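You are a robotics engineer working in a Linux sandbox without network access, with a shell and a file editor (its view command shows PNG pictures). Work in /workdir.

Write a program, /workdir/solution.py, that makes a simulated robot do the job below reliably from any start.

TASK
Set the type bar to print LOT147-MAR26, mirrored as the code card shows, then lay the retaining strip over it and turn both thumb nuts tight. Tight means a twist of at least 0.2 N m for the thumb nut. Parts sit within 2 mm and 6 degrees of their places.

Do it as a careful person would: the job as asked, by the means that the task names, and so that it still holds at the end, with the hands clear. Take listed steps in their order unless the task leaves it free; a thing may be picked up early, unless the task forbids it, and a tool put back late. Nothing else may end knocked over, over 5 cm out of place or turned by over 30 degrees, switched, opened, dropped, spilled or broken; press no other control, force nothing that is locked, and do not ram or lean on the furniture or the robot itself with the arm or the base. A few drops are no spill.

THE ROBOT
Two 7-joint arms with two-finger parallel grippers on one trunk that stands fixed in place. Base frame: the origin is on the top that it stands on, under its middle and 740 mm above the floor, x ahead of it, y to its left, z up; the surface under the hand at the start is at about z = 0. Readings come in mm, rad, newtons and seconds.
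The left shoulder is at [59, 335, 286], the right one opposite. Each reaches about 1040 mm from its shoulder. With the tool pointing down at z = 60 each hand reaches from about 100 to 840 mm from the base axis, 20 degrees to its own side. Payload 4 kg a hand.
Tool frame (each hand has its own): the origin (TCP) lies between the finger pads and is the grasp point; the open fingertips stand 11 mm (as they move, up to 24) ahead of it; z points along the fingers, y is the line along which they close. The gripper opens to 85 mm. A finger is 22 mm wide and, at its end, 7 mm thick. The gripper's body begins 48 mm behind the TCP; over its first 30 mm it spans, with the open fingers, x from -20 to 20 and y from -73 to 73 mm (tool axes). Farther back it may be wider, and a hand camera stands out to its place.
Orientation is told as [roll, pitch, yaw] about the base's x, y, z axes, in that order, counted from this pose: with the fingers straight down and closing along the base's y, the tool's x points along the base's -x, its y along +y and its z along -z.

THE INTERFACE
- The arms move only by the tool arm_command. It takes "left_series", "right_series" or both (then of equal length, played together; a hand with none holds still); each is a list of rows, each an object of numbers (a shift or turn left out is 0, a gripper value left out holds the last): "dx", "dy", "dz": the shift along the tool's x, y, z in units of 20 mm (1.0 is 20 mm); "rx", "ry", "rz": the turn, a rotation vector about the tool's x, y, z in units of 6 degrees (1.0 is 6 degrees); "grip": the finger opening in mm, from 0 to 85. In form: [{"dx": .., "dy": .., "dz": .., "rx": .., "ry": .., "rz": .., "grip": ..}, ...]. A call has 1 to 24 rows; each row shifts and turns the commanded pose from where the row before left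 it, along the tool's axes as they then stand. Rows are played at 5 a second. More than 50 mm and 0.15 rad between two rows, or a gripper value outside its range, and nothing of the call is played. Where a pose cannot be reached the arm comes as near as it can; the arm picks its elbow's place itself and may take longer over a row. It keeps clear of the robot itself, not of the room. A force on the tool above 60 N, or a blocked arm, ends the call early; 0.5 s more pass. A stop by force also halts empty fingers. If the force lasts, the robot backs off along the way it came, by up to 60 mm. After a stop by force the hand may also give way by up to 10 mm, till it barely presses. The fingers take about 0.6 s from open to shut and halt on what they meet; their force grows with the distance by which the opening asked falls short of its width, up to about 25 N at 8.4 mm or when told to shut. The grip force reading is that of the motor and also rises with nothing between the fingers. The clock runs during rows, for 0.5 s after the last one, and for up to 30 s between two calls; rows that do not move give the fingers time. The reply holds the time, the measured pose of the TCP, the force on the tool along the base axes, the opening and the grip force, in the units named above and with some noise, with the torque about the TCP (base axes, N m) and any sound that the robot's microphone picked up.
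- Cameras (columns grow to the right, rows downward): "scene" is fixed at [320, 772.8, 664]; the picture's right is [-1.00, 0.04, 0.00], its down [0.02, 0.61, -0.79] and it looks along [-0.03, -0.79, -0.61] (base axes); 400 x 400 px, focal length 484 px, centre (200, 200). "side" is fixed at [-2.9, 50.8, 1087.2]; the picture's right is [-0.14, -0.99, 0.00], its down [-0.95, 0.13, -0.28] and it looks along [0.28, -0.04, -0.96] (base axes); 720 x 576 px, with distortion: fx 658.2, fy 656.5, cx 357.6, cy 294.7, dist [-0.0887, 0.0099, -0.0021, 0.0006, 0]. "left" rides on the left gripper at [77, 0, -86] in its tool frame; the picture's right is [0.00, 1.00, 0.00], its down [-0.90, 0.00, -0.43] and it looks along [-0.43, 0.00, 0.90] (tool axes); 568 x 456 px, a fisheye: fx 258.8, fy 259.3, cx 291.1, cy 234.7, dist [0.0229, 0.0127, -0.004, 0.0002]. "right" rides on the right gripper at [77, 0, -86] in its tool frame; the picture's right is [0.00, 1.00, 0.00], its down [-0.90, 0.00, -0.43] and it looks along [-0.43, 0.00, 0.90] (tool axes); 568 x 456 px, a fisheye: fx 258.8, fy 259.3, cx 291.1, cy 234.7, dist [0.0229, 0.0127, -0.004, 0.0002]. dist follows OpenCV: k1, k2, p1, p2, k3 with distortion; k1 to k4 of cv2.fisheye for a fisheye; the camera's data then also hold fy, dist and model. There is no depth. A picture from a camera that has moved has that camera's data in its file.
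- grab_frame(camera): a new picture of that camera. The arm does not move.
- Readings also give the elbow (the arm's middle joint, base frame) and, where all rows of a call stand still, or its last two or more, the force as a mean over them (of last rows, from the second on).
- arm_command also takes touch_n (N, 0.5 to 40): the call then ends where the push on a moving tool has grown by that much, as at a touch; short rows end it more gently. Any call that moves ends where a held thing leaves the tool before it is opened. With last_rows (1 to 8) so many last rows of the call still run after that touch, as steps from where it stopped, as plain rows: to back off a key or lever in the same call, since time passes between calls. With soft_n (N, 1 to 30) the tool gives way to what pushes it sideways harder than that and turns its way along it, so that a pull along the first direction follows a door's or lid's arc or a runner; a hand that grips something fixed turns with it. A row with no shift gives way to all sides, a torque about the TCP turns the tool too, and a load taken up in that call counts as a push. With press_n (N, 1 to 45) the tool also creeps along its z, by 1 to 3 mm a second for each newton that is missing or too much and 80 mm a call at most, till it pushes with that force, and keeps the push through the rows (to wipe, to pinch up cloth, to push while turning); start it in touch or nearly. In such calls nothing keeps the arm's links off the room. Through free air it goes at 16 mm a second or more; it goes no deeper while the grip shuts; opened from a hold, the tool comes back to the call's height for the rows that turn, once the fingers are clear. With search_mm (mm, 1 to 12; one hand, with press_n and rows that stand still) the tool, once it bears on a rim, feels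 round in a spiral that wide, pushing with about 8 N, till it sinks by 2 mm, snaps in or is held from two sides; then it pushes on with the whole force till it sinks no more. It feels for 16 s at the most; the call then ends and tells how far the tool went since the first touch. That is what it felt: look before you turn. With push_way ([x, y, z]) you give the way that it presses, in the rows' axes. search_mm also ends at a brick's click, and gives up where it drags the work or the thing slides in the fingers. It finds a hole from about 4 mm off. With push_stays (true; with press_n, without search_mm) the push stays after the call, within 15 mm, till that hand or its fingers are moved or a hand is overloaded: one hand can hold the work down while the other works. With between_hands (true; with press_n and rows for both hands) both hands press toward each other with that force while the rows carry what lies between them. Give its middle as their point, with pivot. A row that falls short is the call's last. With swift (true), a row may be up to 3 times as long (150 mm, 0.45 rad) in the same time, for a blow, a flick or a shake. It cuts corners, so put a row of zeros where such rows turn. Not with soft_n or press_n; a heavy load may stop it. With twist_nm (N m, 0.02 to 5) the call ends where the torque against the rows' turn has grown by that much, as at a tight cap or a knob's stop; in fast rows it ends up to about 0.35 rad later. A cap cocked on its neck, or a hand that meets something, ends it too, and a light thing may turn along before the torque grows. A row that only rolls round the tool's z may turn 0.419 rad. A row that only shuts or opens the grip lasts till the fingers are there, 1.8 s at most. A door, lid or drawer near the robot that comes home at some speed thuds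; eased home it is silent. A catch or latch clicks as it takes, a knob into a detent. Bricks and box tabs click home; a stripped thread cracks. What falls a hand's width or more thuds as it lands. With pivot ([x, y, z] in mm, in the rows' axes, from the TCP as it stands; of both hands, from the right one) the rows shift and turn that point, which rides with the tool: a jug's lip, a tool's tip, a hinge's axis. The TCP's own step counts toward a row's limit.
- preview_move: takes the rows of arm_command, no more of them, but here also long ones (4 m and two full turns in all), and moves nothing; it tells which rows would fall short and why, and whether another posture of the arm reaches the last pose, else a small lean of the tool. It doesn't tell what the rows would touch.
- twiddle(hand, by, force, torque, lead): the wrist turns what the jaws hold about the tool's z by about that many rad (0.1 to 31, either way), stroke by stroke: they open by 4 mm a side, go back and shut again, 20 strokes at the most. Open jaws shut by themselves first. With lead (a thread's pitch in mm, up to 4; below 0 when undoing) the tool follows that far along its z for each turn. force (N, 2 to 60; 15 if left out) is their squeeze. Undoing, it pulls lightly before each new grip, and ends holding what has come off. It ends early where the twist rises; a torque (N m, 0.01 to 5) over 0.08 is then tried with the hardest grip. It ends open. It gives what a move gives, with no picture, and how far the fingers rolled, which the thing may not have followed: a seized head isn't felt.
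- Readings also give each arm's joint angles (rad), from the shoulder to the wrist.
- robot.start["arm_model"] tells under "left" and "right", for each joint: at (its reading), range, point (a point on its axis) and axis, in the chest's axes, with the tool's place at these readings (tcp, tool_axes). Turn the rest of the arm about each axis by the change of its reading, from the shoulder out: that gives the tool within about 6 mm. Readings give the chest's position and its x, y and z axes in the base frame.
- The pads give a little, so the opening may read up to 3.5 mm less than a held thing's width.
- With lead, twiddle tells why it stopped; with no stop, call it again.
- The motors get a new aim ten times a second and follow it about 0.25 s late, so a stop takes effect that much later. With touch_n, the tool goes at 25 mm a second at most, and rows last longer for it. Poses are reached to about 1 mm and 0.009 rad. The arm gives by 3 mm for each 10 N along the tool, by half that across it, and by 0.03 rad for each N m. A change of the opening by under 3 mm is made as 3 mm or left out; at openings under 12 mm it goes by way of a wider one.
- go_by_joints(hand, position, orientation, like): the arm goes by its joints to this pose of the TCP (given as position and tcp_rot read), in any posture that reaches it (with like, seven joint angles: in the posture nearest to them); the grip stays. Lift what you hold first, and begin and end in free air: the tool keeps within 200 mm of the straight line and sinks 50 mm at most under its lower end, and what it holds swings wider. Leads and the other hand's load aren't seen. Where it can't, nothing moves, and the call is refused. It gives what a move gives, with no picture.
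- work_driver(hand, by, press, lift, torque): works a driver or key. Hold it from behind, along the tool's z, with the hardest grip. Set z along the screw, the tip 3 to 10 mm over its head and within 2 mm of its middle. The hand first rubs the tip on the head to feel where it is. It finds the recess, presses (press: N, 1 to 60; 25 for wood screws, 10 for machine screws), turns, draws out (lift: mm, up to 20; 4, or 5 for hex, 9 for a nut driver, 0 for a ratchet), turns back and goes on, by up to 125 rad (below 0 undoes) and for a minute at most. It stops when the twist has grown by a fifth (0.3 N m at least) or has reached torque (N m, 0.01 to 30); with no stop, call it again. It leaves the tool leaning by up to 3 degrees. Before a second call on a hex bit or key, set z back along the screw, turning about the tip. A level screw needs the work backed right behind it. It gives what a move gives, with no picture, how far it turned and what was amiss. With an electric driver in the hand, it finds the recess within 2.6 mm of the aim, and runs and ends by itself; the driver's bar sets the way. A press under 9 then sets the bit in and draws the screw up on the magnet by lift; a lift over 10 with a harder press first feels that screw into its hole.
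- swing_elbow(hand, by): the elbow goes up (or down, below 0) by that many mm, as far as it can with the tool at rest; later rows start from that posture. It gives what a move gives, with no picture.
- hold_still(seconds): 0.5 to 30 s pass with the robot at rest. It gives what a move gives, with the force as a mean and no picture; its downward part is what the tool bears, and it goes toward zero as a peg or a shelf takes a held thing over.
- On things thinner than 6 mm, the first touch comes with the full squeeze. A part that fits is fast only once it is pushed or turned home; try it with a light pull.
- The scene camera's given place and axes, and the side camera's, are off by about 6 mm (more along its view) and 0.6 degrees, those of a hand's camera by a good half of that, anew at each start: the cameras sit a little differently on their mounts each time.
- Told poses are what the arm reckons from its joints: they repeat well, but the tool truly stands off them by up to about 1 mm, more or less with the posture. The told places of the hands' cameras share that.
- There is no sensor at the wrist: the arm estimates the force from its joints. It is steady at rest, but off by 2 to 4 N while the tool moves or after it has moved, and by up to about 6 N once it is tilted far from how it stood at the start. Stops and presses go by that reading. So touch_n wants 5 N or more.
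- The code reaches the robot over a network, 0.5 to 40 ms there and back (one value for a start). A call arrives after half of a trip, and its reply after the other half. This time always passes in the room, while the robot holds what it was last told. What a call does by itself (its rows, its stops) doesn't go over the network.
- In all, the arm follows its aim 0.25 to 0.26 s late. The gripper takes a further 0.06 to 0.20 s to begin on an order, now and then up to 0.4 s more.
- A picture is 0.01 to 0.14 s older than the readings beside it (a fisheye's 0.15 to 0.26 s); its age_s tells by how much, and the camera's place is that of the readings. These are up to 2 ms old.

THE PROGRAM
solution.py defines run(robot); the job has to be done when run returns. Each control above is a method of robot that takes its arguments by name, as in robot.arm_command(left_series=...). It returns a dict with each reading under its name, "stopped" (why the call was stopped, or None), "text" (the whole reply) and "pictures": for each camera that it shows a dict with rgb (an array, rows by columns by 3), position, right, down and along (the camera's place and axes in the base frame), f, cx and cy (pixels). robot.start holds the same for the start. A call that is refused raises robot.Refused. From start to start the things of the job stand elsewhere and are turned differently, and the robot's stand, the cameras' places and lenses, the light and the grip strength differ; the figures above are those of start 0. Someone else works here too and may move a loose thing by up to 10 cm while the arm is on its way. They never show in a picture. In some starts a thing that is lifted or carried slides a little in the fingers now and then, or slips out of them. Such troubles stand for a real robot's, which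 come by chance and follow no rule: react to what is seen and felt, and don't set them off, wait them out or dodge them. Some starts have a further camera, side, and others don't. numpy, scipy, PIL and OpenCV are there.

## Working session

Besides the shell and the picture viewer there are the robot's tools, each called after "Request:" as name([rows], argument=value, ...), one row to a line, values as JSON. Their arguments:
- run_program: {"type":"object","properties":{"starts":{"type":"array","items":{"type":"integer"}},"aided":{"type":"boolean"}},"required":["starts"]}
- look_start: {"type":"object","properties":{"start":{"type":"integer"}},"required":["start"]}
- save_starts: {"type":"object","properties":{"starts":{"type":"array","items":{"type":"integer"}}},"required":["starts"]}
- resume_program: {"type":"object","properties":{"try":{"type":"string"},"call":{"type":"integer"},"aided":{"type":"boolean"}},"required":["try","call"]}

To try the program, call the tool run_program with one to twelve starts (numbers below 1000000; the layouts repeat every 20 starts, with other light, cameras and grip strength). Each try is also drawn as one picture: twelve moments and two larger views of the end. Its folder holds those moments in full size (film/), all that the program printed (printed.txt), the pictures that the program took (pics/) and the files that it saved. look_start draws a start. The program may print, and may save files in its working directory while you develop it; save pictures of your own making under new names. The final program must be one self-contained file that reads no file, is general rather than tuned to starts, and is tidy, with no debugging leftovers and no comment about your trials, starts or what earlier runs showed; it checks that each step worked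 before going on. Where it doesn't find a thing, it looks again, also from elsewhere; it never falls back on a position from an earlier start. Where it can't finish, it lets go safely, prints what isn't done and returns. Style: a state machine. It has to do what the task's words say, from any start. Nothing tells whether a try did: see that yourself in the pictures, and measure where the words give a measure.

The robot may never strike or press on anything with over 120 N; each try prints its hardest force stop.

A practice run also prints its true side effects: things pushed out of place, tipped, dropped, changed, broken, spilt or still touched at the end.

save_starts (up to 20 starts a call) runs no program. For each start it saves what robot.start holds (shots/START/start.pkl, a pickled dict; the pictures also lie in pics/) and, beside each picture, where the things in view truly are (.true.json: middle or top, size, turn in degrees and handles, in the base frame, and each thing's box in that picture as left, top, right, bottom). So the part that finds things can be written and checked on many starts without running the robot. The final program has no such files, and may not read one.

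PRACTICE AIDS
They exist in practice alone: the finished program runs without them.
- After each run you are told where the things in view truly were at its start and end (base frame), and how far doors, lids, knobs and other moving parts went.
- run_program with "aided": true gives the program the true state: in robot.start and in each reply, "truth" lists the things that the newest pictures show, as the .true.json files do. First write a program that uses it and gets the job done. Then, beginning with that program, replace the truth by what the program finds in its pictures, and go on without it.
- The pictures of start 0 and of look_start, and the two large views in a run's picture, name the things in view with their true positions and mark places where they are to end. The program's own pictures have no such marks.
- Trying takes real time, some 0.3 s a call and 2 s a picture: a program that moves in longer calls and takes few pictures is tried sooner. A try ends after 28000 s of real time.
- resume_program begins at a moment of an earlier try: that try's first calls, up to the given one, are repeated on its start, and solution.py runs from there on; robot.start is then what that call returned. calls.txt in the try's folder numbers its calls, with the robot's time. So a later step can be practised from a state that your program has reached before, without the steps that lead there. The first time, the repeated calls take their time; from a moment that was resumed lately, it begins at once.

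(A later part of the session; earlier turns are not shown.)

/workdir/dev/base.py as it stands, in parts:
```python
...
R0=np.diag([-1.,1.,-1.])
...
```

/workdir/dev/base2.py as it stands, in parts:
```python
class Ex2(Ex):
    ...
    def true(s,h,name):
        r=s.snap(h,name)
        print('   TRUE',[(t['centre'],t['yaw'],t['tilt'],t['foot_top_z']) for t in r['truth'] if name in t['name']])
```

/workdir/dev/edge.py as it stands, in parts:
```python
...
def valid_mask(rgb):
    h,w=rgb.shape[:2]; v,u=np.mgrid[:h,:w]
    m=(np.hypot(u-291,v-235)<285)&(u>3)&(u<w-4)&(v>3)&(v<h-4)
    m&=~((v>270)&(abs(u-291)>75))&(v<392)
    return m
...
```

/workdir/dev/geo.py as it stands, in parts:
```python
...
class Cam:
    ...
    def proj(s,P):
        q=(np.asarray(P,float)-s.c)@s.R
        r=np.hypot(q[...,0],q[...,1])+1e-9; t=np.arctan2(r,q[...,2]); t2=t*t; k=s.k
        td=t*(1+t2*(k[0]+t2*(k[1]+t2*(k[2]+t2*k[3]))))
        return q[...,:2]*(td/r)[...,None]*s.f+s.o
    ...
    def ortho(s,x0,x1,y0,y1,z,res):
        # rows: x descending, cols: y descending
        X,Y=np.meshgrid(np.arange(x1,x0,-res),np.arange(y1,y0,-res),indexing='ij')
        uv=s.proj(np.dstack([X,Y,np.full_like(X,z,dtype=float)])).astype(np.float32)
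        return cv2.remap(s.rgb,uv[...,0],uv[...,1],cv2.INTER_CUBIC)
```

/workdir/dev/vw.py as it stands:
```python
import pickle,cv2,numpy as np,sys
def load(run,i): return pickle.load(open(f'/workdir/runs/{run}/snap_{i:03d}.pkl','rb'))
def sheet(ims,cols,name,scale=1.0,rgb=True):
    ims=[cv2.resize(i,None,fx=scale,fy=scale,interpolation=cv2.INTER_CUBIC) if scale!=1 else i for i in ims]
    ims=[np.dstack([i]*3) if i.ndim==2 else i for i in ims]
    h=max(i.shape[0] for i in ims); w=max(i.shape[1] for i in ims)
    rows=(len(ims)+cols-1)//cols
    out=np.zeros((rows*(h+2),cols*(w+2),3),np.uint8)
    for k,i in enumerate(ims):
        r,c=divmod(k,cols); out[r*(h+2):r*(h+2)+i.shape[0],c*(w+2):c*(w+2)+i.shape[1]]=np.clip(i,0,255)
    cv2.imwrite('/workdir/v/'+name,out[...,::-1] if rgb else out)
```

```bash
cd /workdir/dev; python -c "
from vw import *
S=[pickle.load(open(f'../shots/{i}/start.pkl','rb')) for i in range(20)]
sheet([s['pictures']['scene']['rgb'] for s in S],5,'a.png',0.9)
sheet([s['pictures']['right']['rgb'] for s in S],5,'b.png',0.62)
for s in S: print(s['left_position'],s['left_tcp_rot'],s['right_position'],s['right_tcp_rot'],s['chest position'],np.round(s['arm_model']['right']['point'][0]),list(s['pictures']))
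"
```

```text
[426.0, 172.9, 288.8] [0.0, 0.0, 0.0] [415.4, -197.5, 341.1] [0.0, 0.0, 0.0] [-0.1, 0.1, 285.8] [  60. -330. -128.] ['scene', 'right', 'left', 'side']
[450.6, 90.2, 275.6] [0.0, 0.0, 0.0] [354.3, -293.0, 338.5] [0.0, 0.0, 0.0] [0.2, 0.2, 285.7] [  60. -330. -128.] ['scene', 'right', 'left', 'side']
[446.6, 109.0, 271.1] [0.0, 0.001, 0.0] [461.0, -288.1, 283.7] [0.0, -0.002, -0.002] [-0.0, -0.0, 285.8] [  60. -330. -128.] ['scene', 'right', 'left', 'side']
[421.6, 183.9, 273.2] [0.0, 0.0, 0.0] [456.6, -294.1, 342.3] [0.0, 0.002, -0.002] [-0.0, 0.0, 285.9] [  60. -330. -128.] ['scene', 'right', 'left', 'side']
[361.3, 105.2, 358.4] [0.0, 0.0, 0.0] [494.9, -225.2, 272.7] [0.0, -0.002, -0.002] [-0.0, 0.0, 285.7] [  60. -330. -128.] ['scene', 'right', 'left', 'side']
[450.1, 94.1, 301.7] [0.0, 0.0, 0.0] [455.7, -395.4, 356.4] [0.0, 0.0, 0.0] [0.1, 0.0, 285.8] [  60. -330. -128.] ['scene', 'right', 'left', 'side']
[429.2, 164.8, 262.9] [0.0, 0.0, 0.0] [488.4, -239.7, 309.9] [0.0, -0.002, -0.002] [-0.1, 0.0, 285.9] [  60. -330. -128.] ['scene', 'right', 'left', 'side']
[402.0, 223.9, 340.1] [0.0, 0.0, 0.002] [360.6, -107.1, 364.2] [0.002, 0.0, 0.0] [0.1, 0.0, 285.8] [  60. -330. -128.] ['scene', 'right', 'left', 'side']
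[458.8, 29.4, 364.6] [0.0, 0.0, 0.0] [364.1, -281.3, 345.5] [0.0, 0.0, 0.0] [-0.0, -0.2, 285.8] [  60. -330. -128.] ['scene', 'right', 'left', 'side']
[445.6, 113.1, 282.1] [-0.002, -0.002, 0.0] [386.8, -249.1, 360.7] [0.0, -0.002, 0.0] [0.1, -0.0, 285.8] [  60. -330. -128.] ['scene', 'right', 'left', 'side']
[435.8, 146.7, 259.7] [-0.002, -0.002, 0.0] [488.2, -239.1, 297.8] [0.0, -0.002, -0.002] [-0.1, -0.1, 286.1] [  60. -330. -128.] ['scene', 'right', 'left', 'side']
[439.0, 136.9, 277.3] [0.0, 0.0, 0.0] [473.5, -265.1, 324.0] [-0.002, 0.0, 0.002] [-0.1, 0.2, 285.9] [  60. -330. -128.] ['scene', 'right', 'left', 'side']
[429.0, 165.9, 353.4] [0.0, 0.0, -0.002] [473.0, -268.1, 322.3] [0.0, 0.0, -0.004] [-0.1, -0.0, 285.6] [  60. -330. -128.] ['scene', 'right', 'left', 'side']
[436.8, 146.2, 295.0] [0.002, -0.002, 0.002] [482.2, -251.7, 267.8] [0.002, 0.0, 0.0] [-0.0, 0.2, 285.9] [  60. -330. -128.] ['scene', 'right', 'left', 'side']
[366.9, 83.6, 352.4] [0.0, 0.0, -0.002] [445.7, -311.9, 319.9] [0.001, -0.002, -0.002] [0.2, -0.0, 285.8] [  60. -330. -128.] ['scene', 'right', 'left', 'side']
[446.5, 110.0, 266.1] [0.0, 0.0, -0.002] [465.0, -282.8, 361.9] [0.0, -0.002, -0.002] [0.1, -0.1, 285.8] [  60. -330. -128.] ['scene', 'right', 'left', 'side']
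[432.8, 155.9, 268.2] [0.0, 0.0, 0.0] [435.5, -148.3, 255.1] [-0.002, 0.0, 0.0] [-0.2, -0.1, 285.6] [  60. -330. -128.] ['scene', 'right', 'left', 'side']
[449.9, 95.8, 265.2] [0.004, -0.002, -0.005] [491.9, -231.5, 309.8] [0.002, -0.002, 0.0] [-0.0, -0.1, 285.7] [  60. -330. -128.] ['scene', 'right', 'left', 'side']
[489.6, 236.1, 285.9] [0.0, 0.0, 0.0] [367.5, -79.0, 363.6] [0.0, 0.0, 0.0] [-0.1, -0.2, 285.8] [  60. -330. -128.] ['scene', 'right', 'left', 'side']
[369.5, 71.5, 337.7] [0.0, 0.0, 0.0] [458.7, -291.7, 355.6] [0.0, -0.002, 0.0] [-0.1, -0.1, 285.8] [  60. -330. -128.] ['scene', 'right', 'left', 'side']
```

View /workdir/v/a.png

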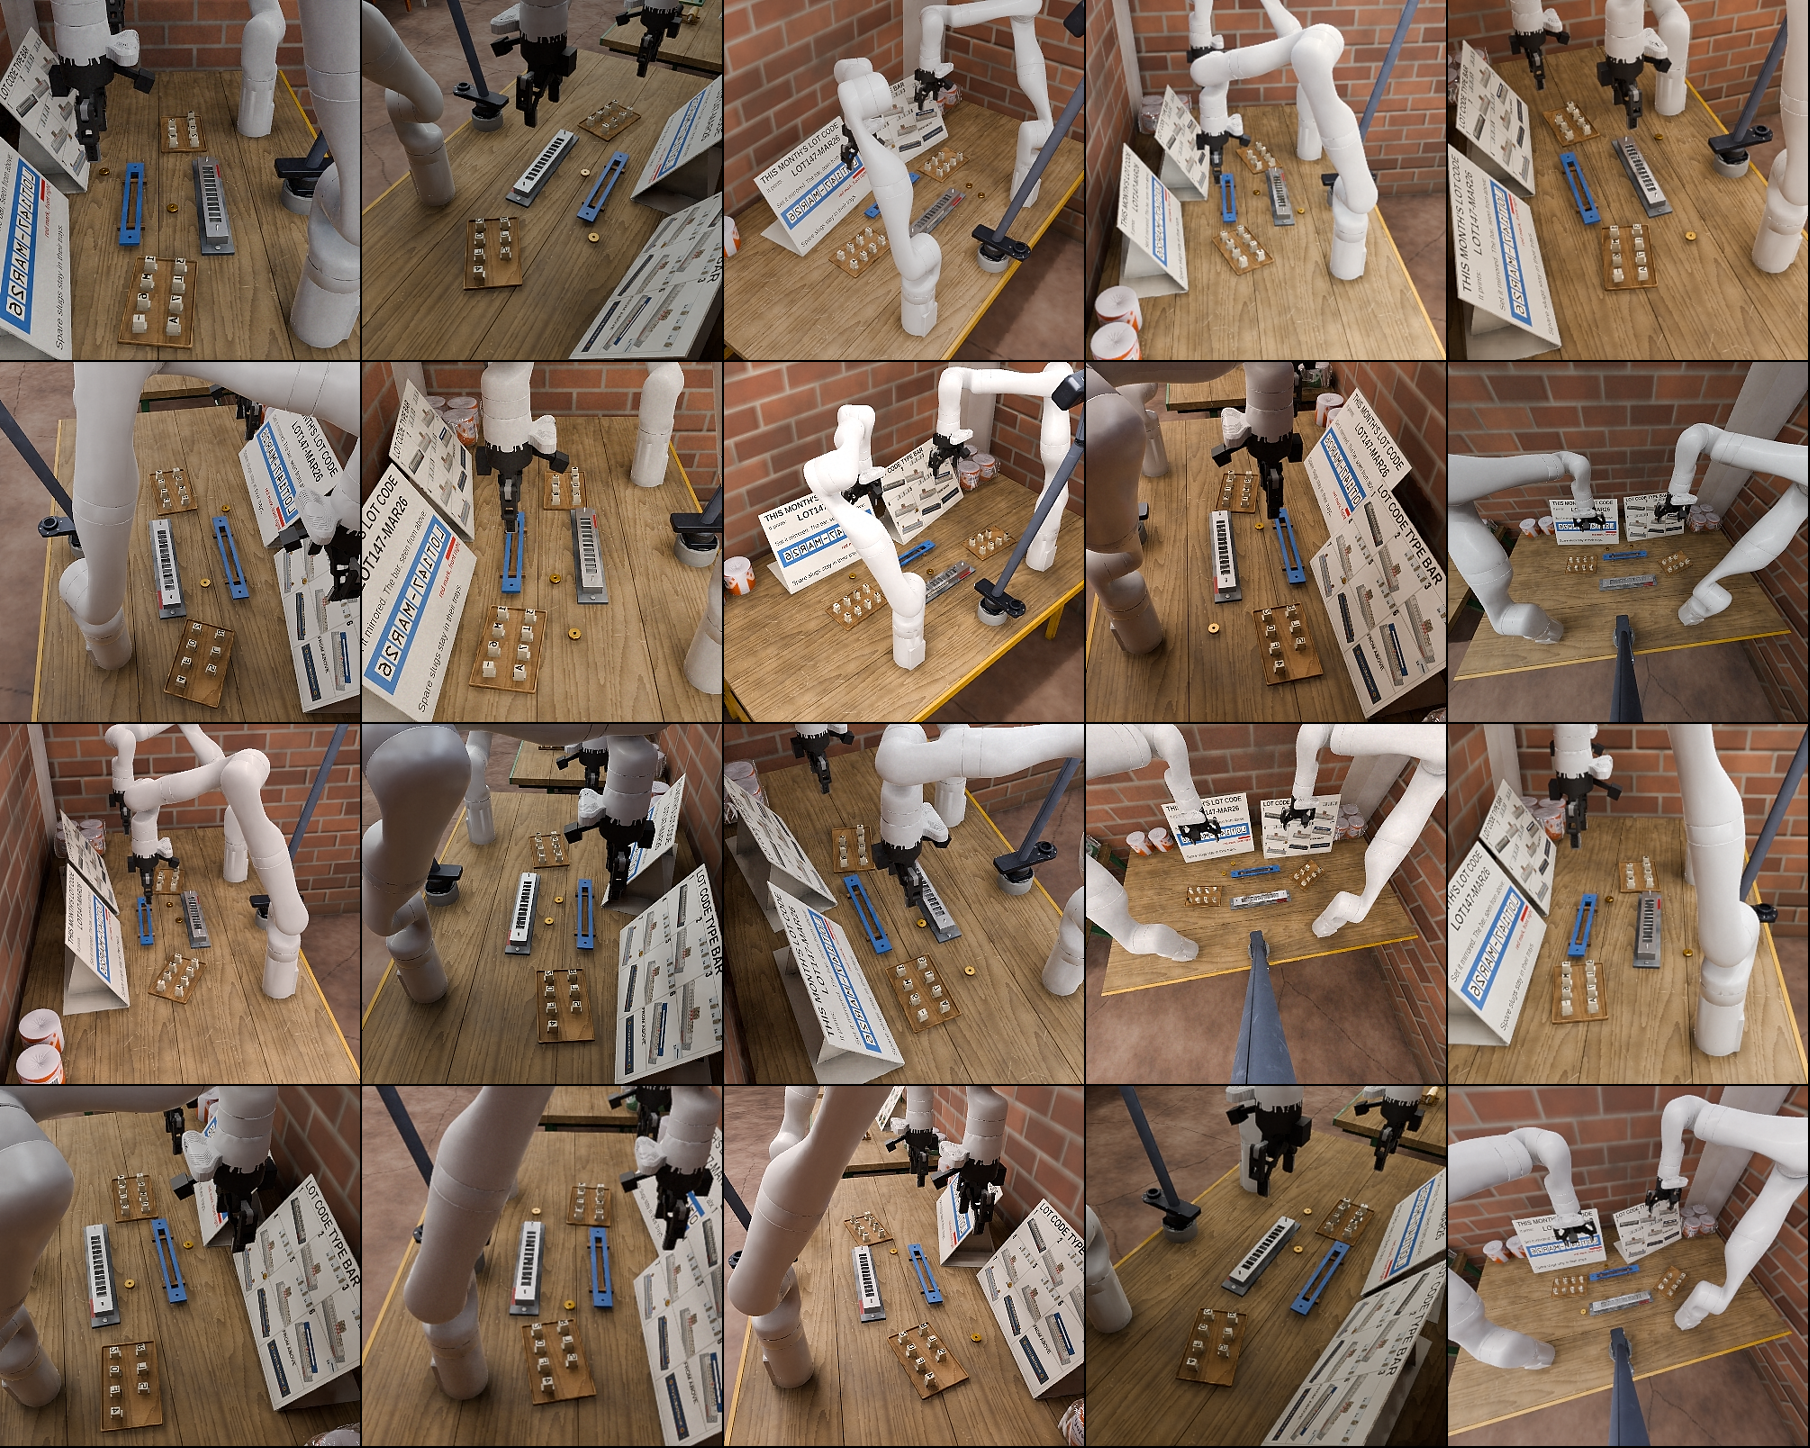

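View /workdir/v/b.png

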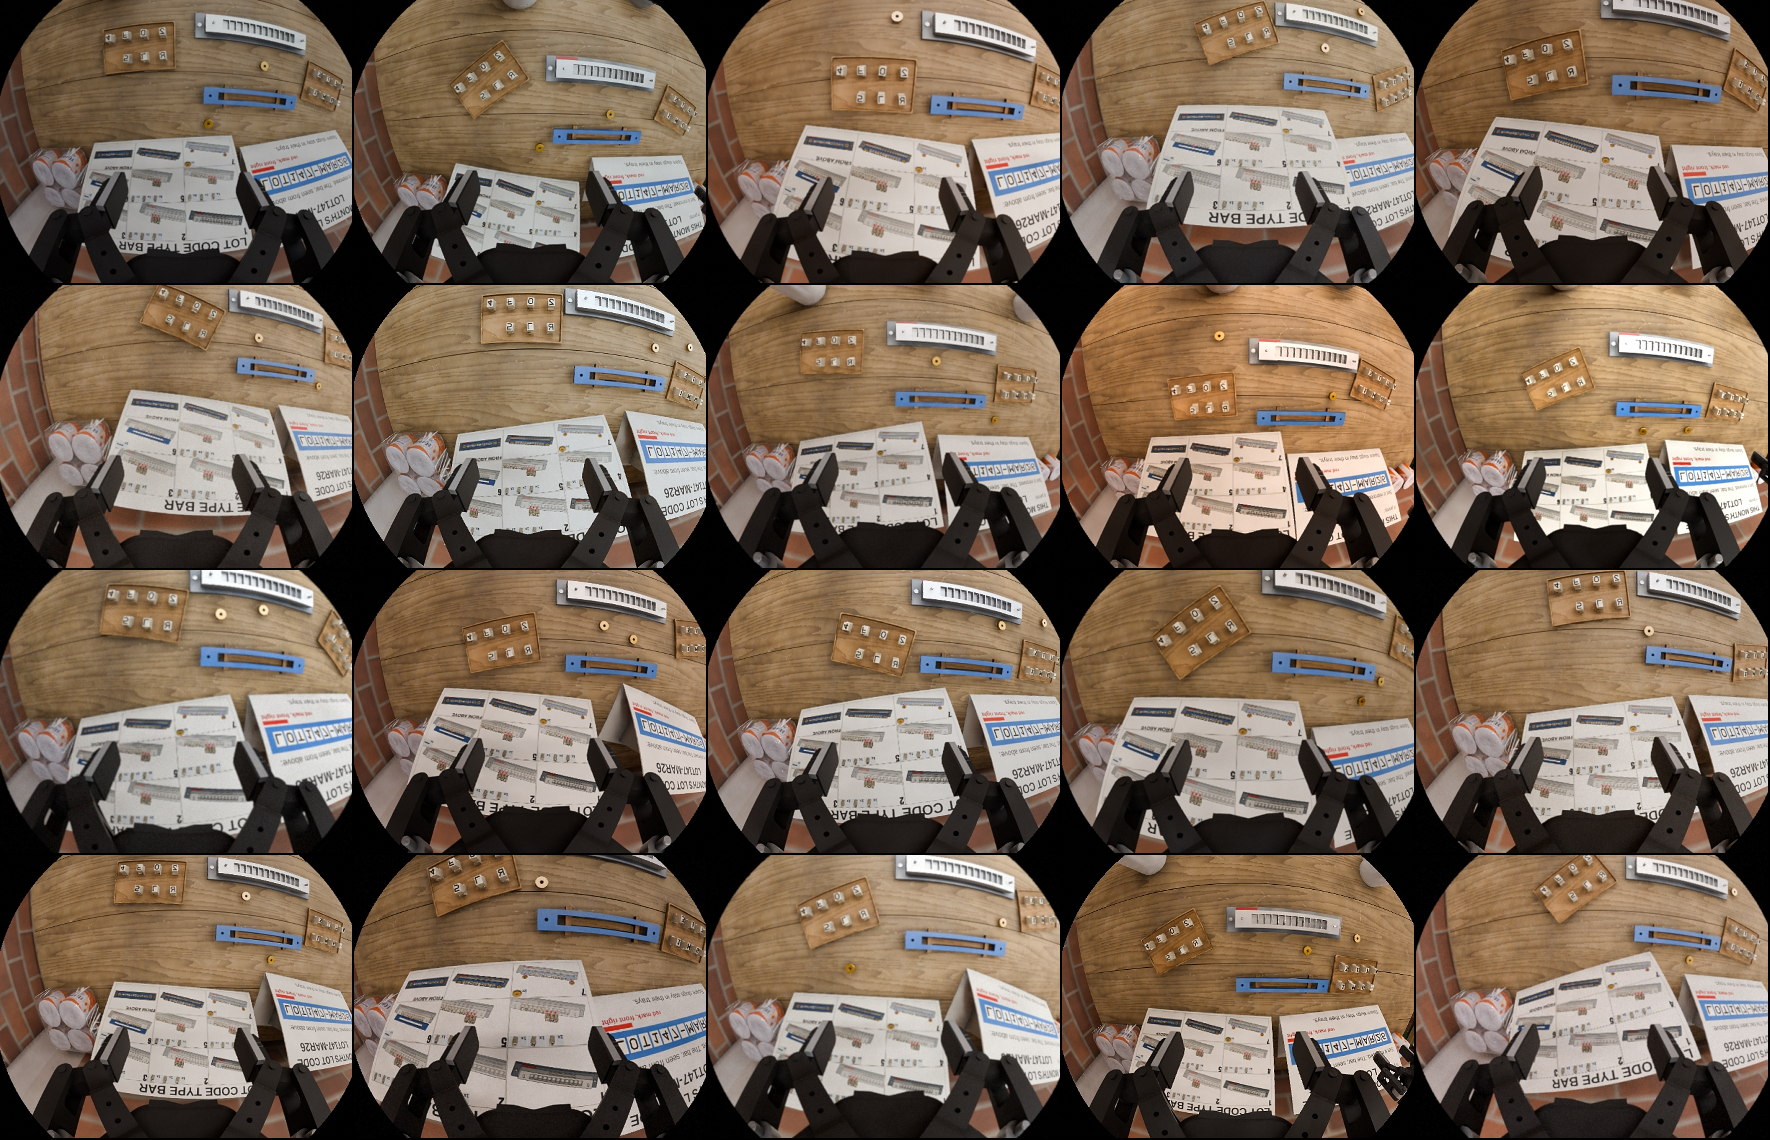

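```bash
cd /workdir/dev; python -c "
from vw import *
import numpy as np
ims=[]
for i,h in ((1,'right'),(6,'left'),(11,'right'),(15,'right'),(12,'left'),(19,'left')):
    s=pickle.load(open(f'../shots/{i}/start.pkl','rb')); p=s['pictures']['scene']
    Rm=np.array([p['right'],p['down'],p['along']]); c=np.array(p['position'])
    def pr(P):
        q=(np.array(P,float)-c)@Rm.T; return q[...,:2]/q[...,2:]*p['f']+[p['cx'],p['cy']]
    t=np.array(s[h+'_position']); R0=np.diag([-1.,1,-1])
    m=pr(t+[0,0,80]); k=4
    im=cv2.resize(np.clip(p['rgb']**0.7*5.5,0,255).astype(np.uint8),None,fx=k,fy=k,interpolation=cv2.INTER_CUBIC)
    for x in (-100,-50,0,50,100):
        cv2.polylines(im,[(pr([t+R0@[x,0,z] for z in (0,-200)])*k+1.5).astype(np.int32)],False,(255,0,0),1)
    for z in (0,-50,-100,-150,-200):
        cv2.polylines(im,[(pr([t+R0@[x,0,z] for x in (-100,100)])*k+1.5).astype(np.int32)],False,(0,255,0),1)
    im=cv2.copyMakeBorder(im,400,400,400,400,0); u,v=(m*k+400).astype(int)
    ims.append(im[v-300:v+300,u-300:u+300])
sheet(ims,3,'a.png')
"
```

```text
(no output)
```

View /workdir/v/a.png

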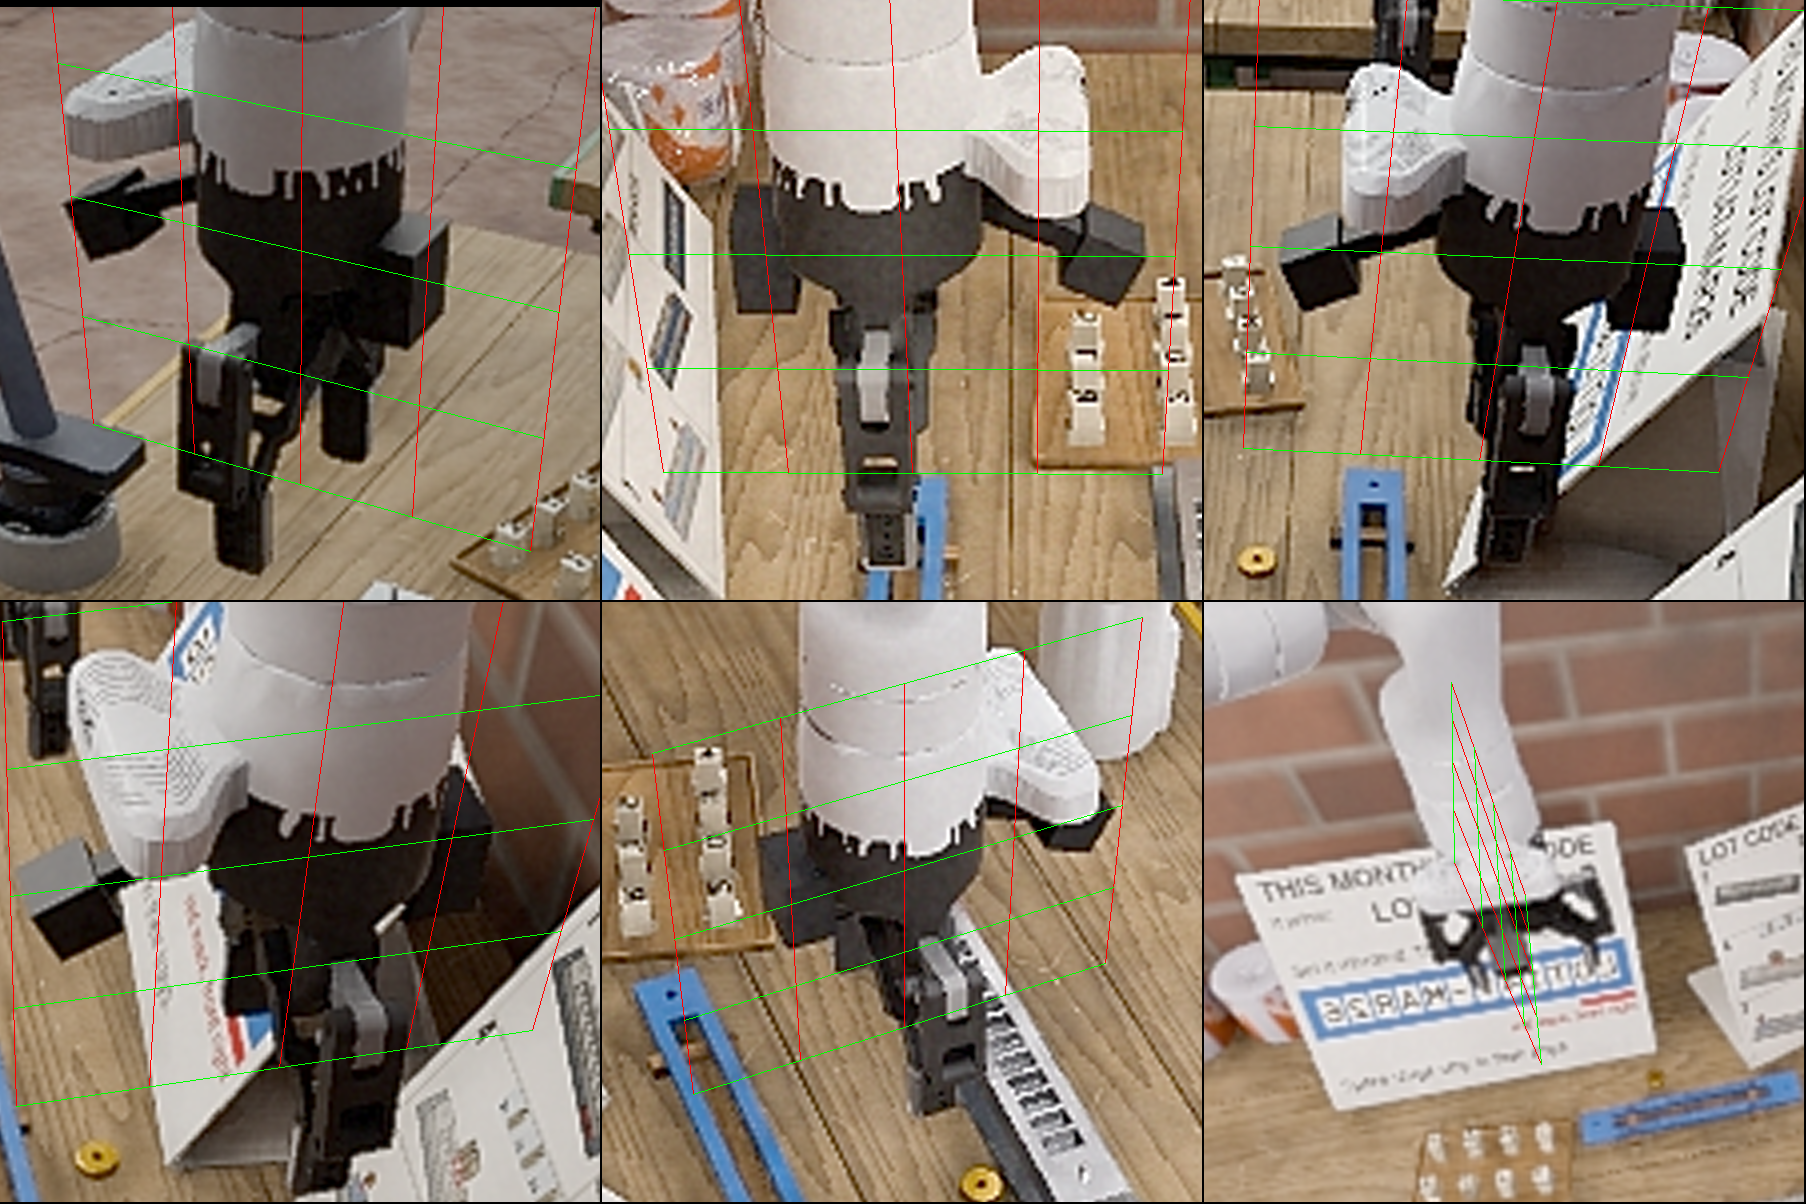

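```bash
cd /workdir/dev; python - <<'EOF'
import json,glob
T={}
for f in glob.glob('../shots/0/pics/*.true.json'):
    d=json.load(open(f)); 
    for t in (d if isinstance(d,list) else d.get('things',d)): print(t)
    break
EOF
```

```text
{'name': 'letter l slug', 'centre': [297.0, -284.0, 21.0], 'size': [14.0, 24.0, 34.0], 'yaw': -86.0, 'tilt': 0, 'foot_top_z': [4.0, 38.0], 'box': [518, 270, 533, 289]}
{'name': 'letter o slug', 'centre': [239.0, -285.0, 21.0], 'size': [14.0, 24.0, 34.0], 'yaw': -93.0, 'tilt': 0, 'foot_top_z': [4.0, 38.0], 'box': [526, 303, 540, 320]}
{'name': 'letter t slug', 'centre': [299.0, 251.0, 21.0], 'size': [14.0, 24.0, 34.0], 'yaw': 84.0, 'tilt': 0, 'foot_top_z': [4.0, 38.0], 'box': [208, 310, 220, 326]}
{'name': 'figure one slug', 'centre': [351.0, 200.0, 21.0], 'size': [14.0, 24.0, 34.0], 'yaw': -96.0, 'tilt': 0, 'foot_top_z': [4.0, 38.0], 'box': [235, 277, 247, 294]}
{'name': 'figure four slug', 'centre': [240.0, -373.0, 21.0], 'size': [14.0, 24.0, 34.0], 'yaw': -91.0, 'tilt': 0, 'foot_top_z': [4.0, 38.0], 'box': [575, 295, 591, 312]}
{'name': 'figure seven slug', 'centre': [305.0, 295.0, 21.0], 'size': [14.0, 24.0, 34.0], 'yaw': -101.0, 'tilt': 0, 'foot_top_z': [4.0, 38.0], 'box': [181, 310, 196, 327]}
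{'name': 'dash slug', 'centre': [368.0, 331.0, 21.0], 'size': [14.0, 24.0, 34.0], 'yaw': -92.0, 'tilt': 0, 'foot_top_z': [4.0, 38.0], 'box': [158, 277, 172, 295]}
{'name': 'letter m slug', 'centre': [356.0, 244.0, 21.0], 'size': [14.0, 24.0, 34.0], 'yaw': -101.0, 'tilt': 0, 'foot_top_z': [4.0, 38.0], 'box': [210, 277, 223, 294]}
{'name': 'letter a slug', 'centre': [310.0, 339.0, 21.0], 'size': [14.0, 24.0, 34.0], 'yaw': -94.0, 'tilt': 0, 'foot_top_z': [4.0, 38.0], 'box': [156, 310, 169, 327]}
{'name': 'letter r slug', 'centre': [296.0, -240.0, 21.0], 'size': [14.0, 24.0, 34.0], 'yaw': 96.0, 'tilt': 0, 'foot_top_z': [4.0, 38.0], 'box': [493, 274, 508, 292]}
{'name': 'figure two slug', 'centre': [238.0, -241.0, 21.0], 'size': [14.0, 24.0, 34.0], 'yaw': 94.0, 'tilt': 0, 'foot_top_z': [4.0, 38.0], 'box': [500, 307, 516, 324]}
{'name': 'figure six slug', 'centre': [362.0, 288.0, 21.0], 'size': [14.0, 24.0, 34.0], 'yaw': -94.0, 'tilt': 0, 'foot_top_z': [4.0, 38.0], 'box': [184, 277, 197, 295]}
{'name': 'retaining strip', 'centre': [395.0, 0.0, 16.0], 'size': [282.0, 42.0, 8.0], 'yaw': -90.0, 'tilt': 0, 'foot_top_z': [12.0, 20.0], 'box': [272, 225, 437, 269]}
{'name': 'thumb nut', 'centre': [304.0, 24.0, 6.0], 'size': [26.0, 26.0, 12.0], 'yaw': 51.0, 'tilt': 0, 'foot_top_z': [0.0, 12.0], 'box': [340, 291, 355, 308]}
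{'name': 'thumb nut', 'centre': [473.0, -123.0, 6.0], 'size': [26.0, 26.0, 12.0], 'yaw': -83.0, 'tilt': 0, 'foot_top_z': [0.0, 12.0], 'box': [409, 192, 424, 207]}
{'name': 'code card', 'centre': [605.0, 205.0, 133.0], 'size': [420.0, 193.0, 265.0], 'yaw': -80.0, 'tilt': 0, 'foot_top_z': [0.0, 265.0], 'box': [83, 8, 353, 236]}
```

```bash
cd /workdir/dev; cat > t1.py <<'EOF'
from vw import *; from edge import *
ims=[]
for i in (0,2,7,8,11,16,17,19):
    s=pickle.load(open(f'../shots/{i}/start.pkl','rb'))
    for h in ('right',):
        p=s['pictures'][h]; c=Cam(p)
        o=c.ortho(80,700,-560,400,0,2.0).astype(np.float32)+4
        L=np.log(cv2.GaussianBlur(o,(0,0),0.7))
        b=L[...,2]-L[...,0]
        w=np.median(b[150:260,100:400]); print(i,np.median(o[150:260,100:400].reshape(-1,3),0),w)
        ims+=[o,np.clip((b-w)*200+80,0,255)]
sheet(ims,4,'a.png',0.95)
EOF
python t1.py
```

```text
0 [123. 104.  80.] -0.42524266
2 [174. 144. 114.] -0.40455055
7 [154. 123.  90.] -0.52611446
8 [191. 142.  96.] -0.6696439
11 [153. 121.  90.] -0.50688267
16 [128. 101.  71.] -0.5888469
17 [182. 157. 129.] -0.31716943
19 [172. 142. 112.] -0.41351247
```

View /workdir/v/a.png

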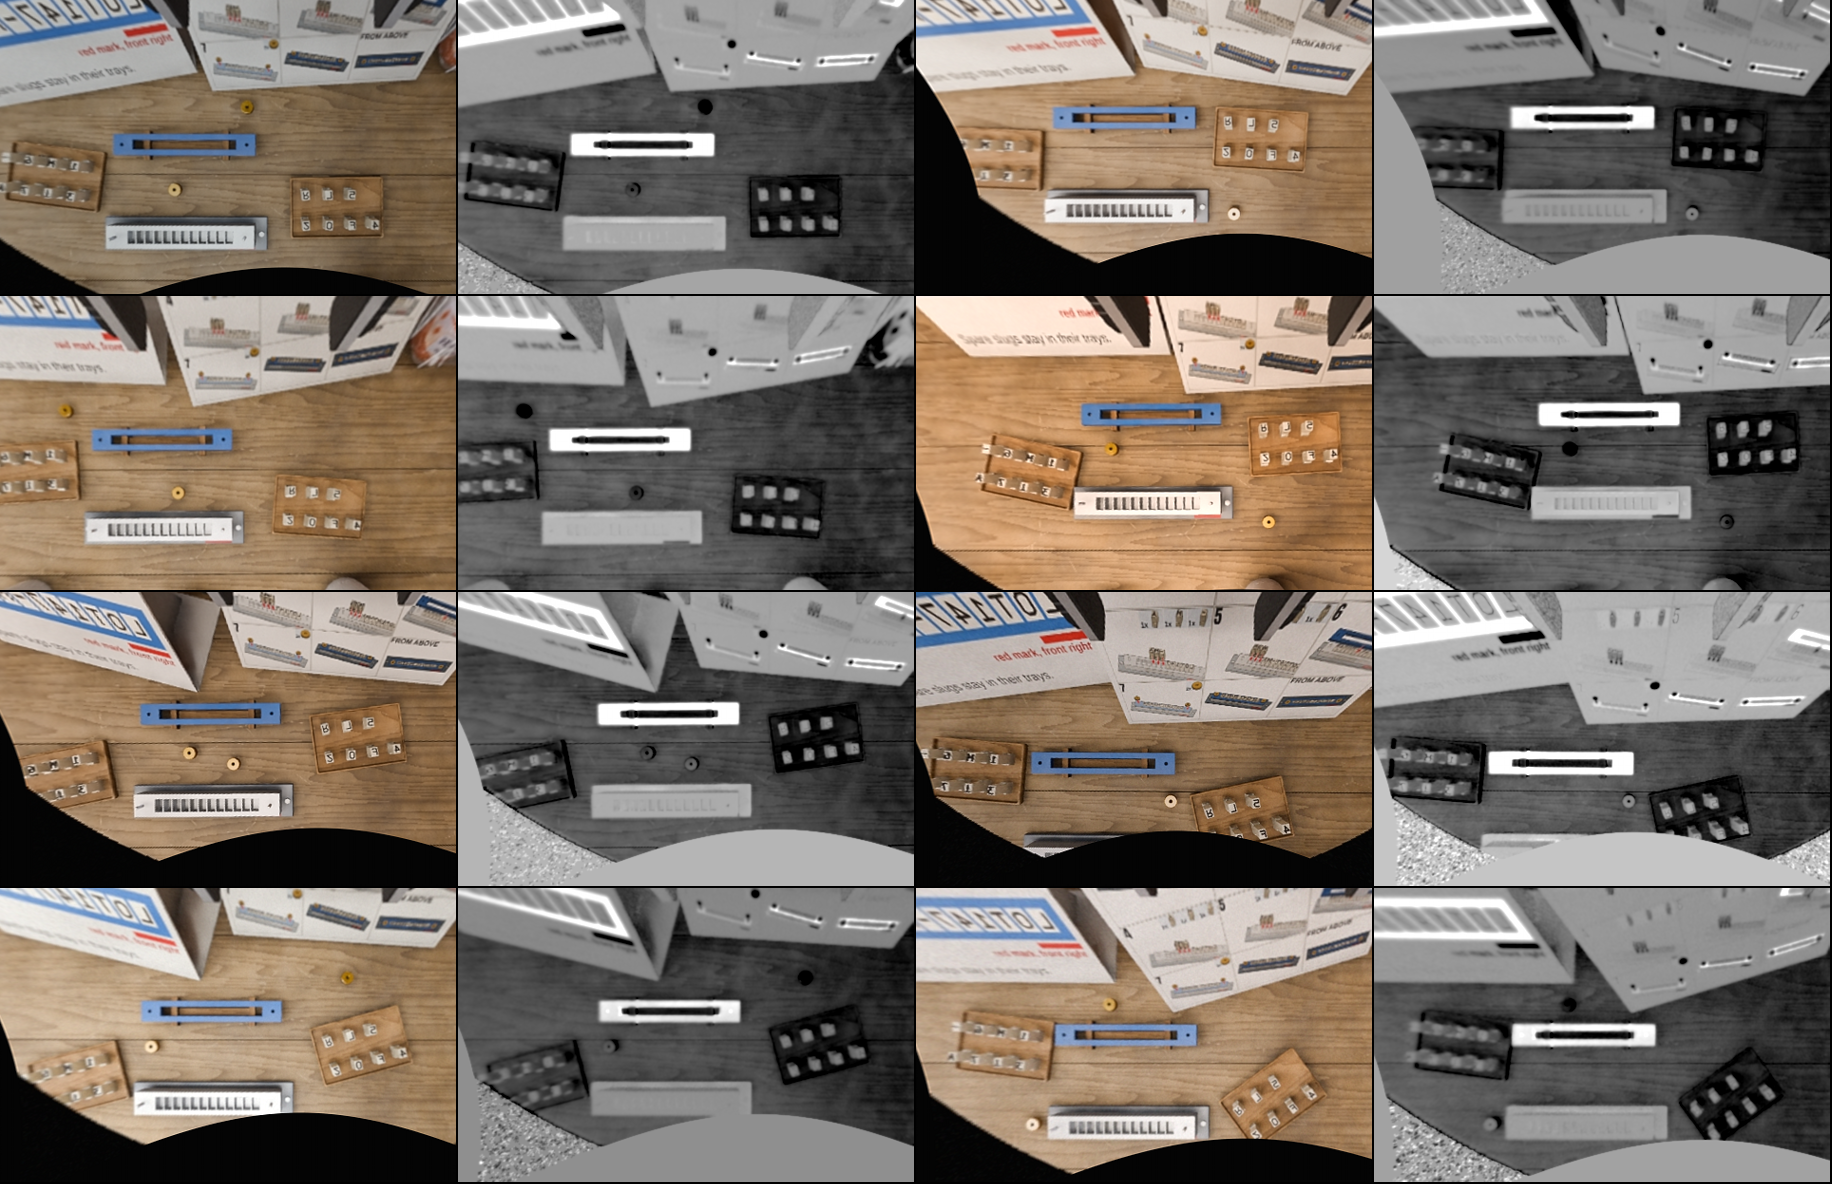

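```bash
cd /workdir/dev; cat > t2.py <<'EOF'
from vw import *; from edge import *
import json,glob
d=np.r_[-1.08,.1,3.7,np.radians([-.11,-.04,-.17])]
T={}
for f in glob.glob('../shots/0/pics/*.true.json'):
    for t in json.load(open(f)): T[t['name']]=t
for r,i in (('007_start0',14),('007_start0',1),('007_start0',13),('006_start0',0),('006_start0',1),('006_start0',2),('006_start0',3)):
    for t in load(r,i)['truth']:
        if t['name'] not in T: T[t['name']]=t
print([k for k in T if 'slug' in k])
P=[load('007_start0',i) for i in (0,1,13,14)]+[load('006_start0',i) for i in range(4)]
for p in P: print(p['cam'],p['tcp'],p['rpy'])
ims=[]
for n,t in T.items():
    if 'slug' not in n: continue
    best=[]
    for p in P:
        if p['cam']!='right': continue
        c=Cam(p,d); ctr=np.array(t['centre'][:2]+[37.5])+[.8,.25,0]; uv=c.proj(ctr)
        m=valid_mask(p['rgb'])
        if not(10<uv[0]<558 and 10<uv[1]<255): continue
        v=ctr-c.c; dist=np.linalg.norm(v); best.append((dist/(abs(v[2])/dist)**2,c))
    if not best: continue
    c=min(best,key=lambda b:b[0])[1]
    a=np.radians(t['yaw']); ex=np.array([np.cos(a),np.sin(a),0]); ey=np.array([-np.sin(a),np.cos(a),0])
    X,Y=np.meshgrid(np.arange(-11,11,1/16),np.arange(13,-13,-1/16))
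    uv=c.proj(ctr+X[...,None]*ex+Y[...,None]*ey).astype(np.float32)
    im=cv2.remap(c.rgb,uv[...,0],uv[...,1],cv2.INTER_CUBIC); im=np.clip(im*1.3,0,255).astype(np.uint8)
    for x in range(-10,11,2): im[::4,(x+11)*16]=(255,0,0) if x else (0,0,255)
    for y in range(-12,13,2): im[(13-y)*16,::4]=(255,0,0) if y else (0,0,255)
    ims.append(im)
sheet(ims,5,'a.png')
EOF
python t2.py
```

```text
Traceback (most recent call last):
  File "/workdir/dev/t2.py", line 6, in <module>
    for t in json.load(open(f)): T[t['name']]=t
                                   ~^^^^^^^^
TypeError: string indices must be integers, not 'str'
```

View /workdir/v/a.png

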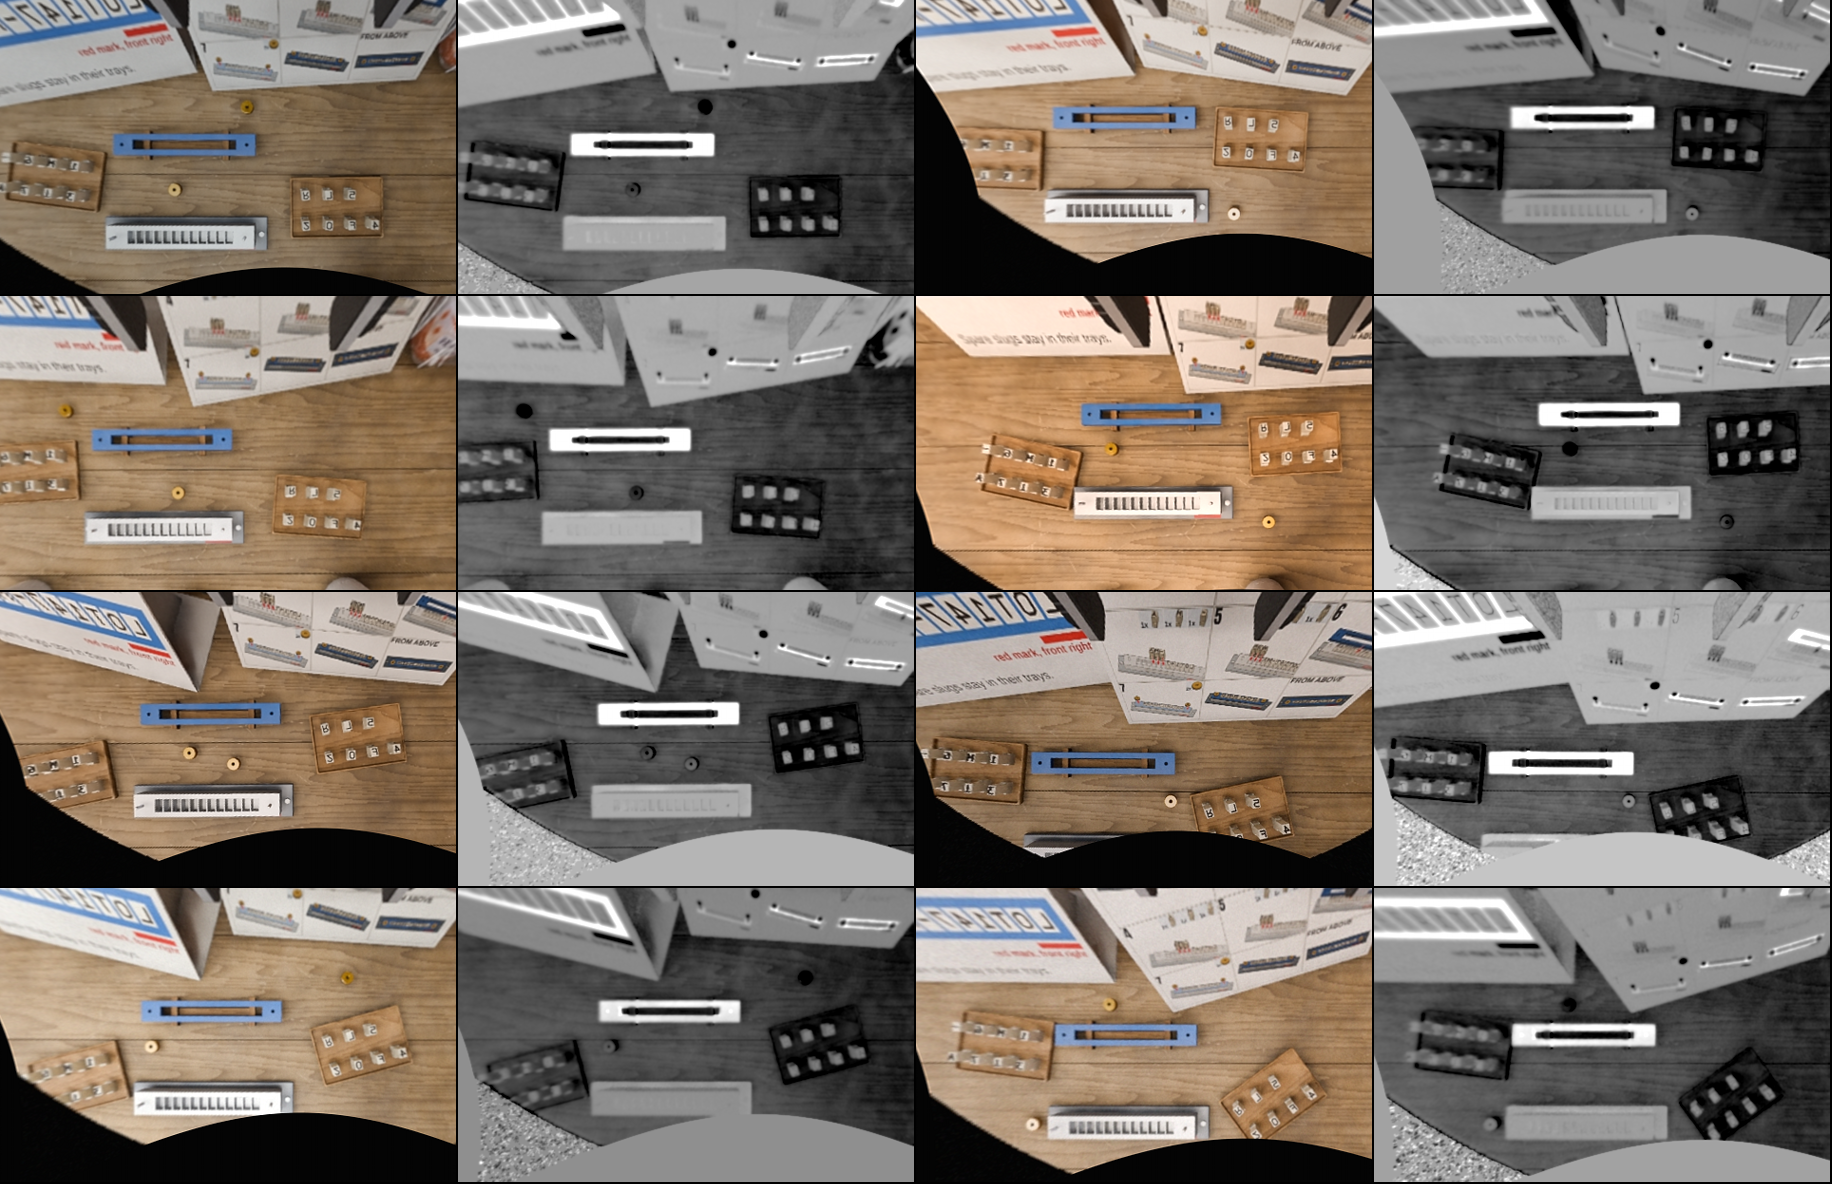

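```bash
cd /workdir/dev; sed -i "s/for t in json.load(open(f)): T/for t in json.load(open(f))['things']: T/" t2.py; python t2.py
```

```text
['letter l slug', 'letter o slug', 'letter t slug', 'figure one slug', 'figure four slug', 'figure seven slug', 'dash slug', 'letter m slug', 'letter a slug', 'letter r slug', 'figure two slug', 'figure six slug', 'figure three slug', 'figure five slug']
right [ 296.9 -280.9   43.8] [ 0.     0.002 -1.499]
right [ 297.3 -280.8  113.4] [ 0.     0.002 -1.499]
right [352.2 203.2  43.2] [-0.002  0.    -1.672]
right [353.  203.8 113.6] [-0.002  0.    -1.672]
right [ 297.  -338.2   79.5] [ 0.002  0.002 -1.573]
right [ 273.  -338.8   79.2] [ 0.003 -0.002 -1.571]
right [ 331.3 -407.1   79.5] [ 0.003  0.    -1.571]
right [ 273.4 -426.3   79.5] [ 0.003 -0.002 -1.571]
```

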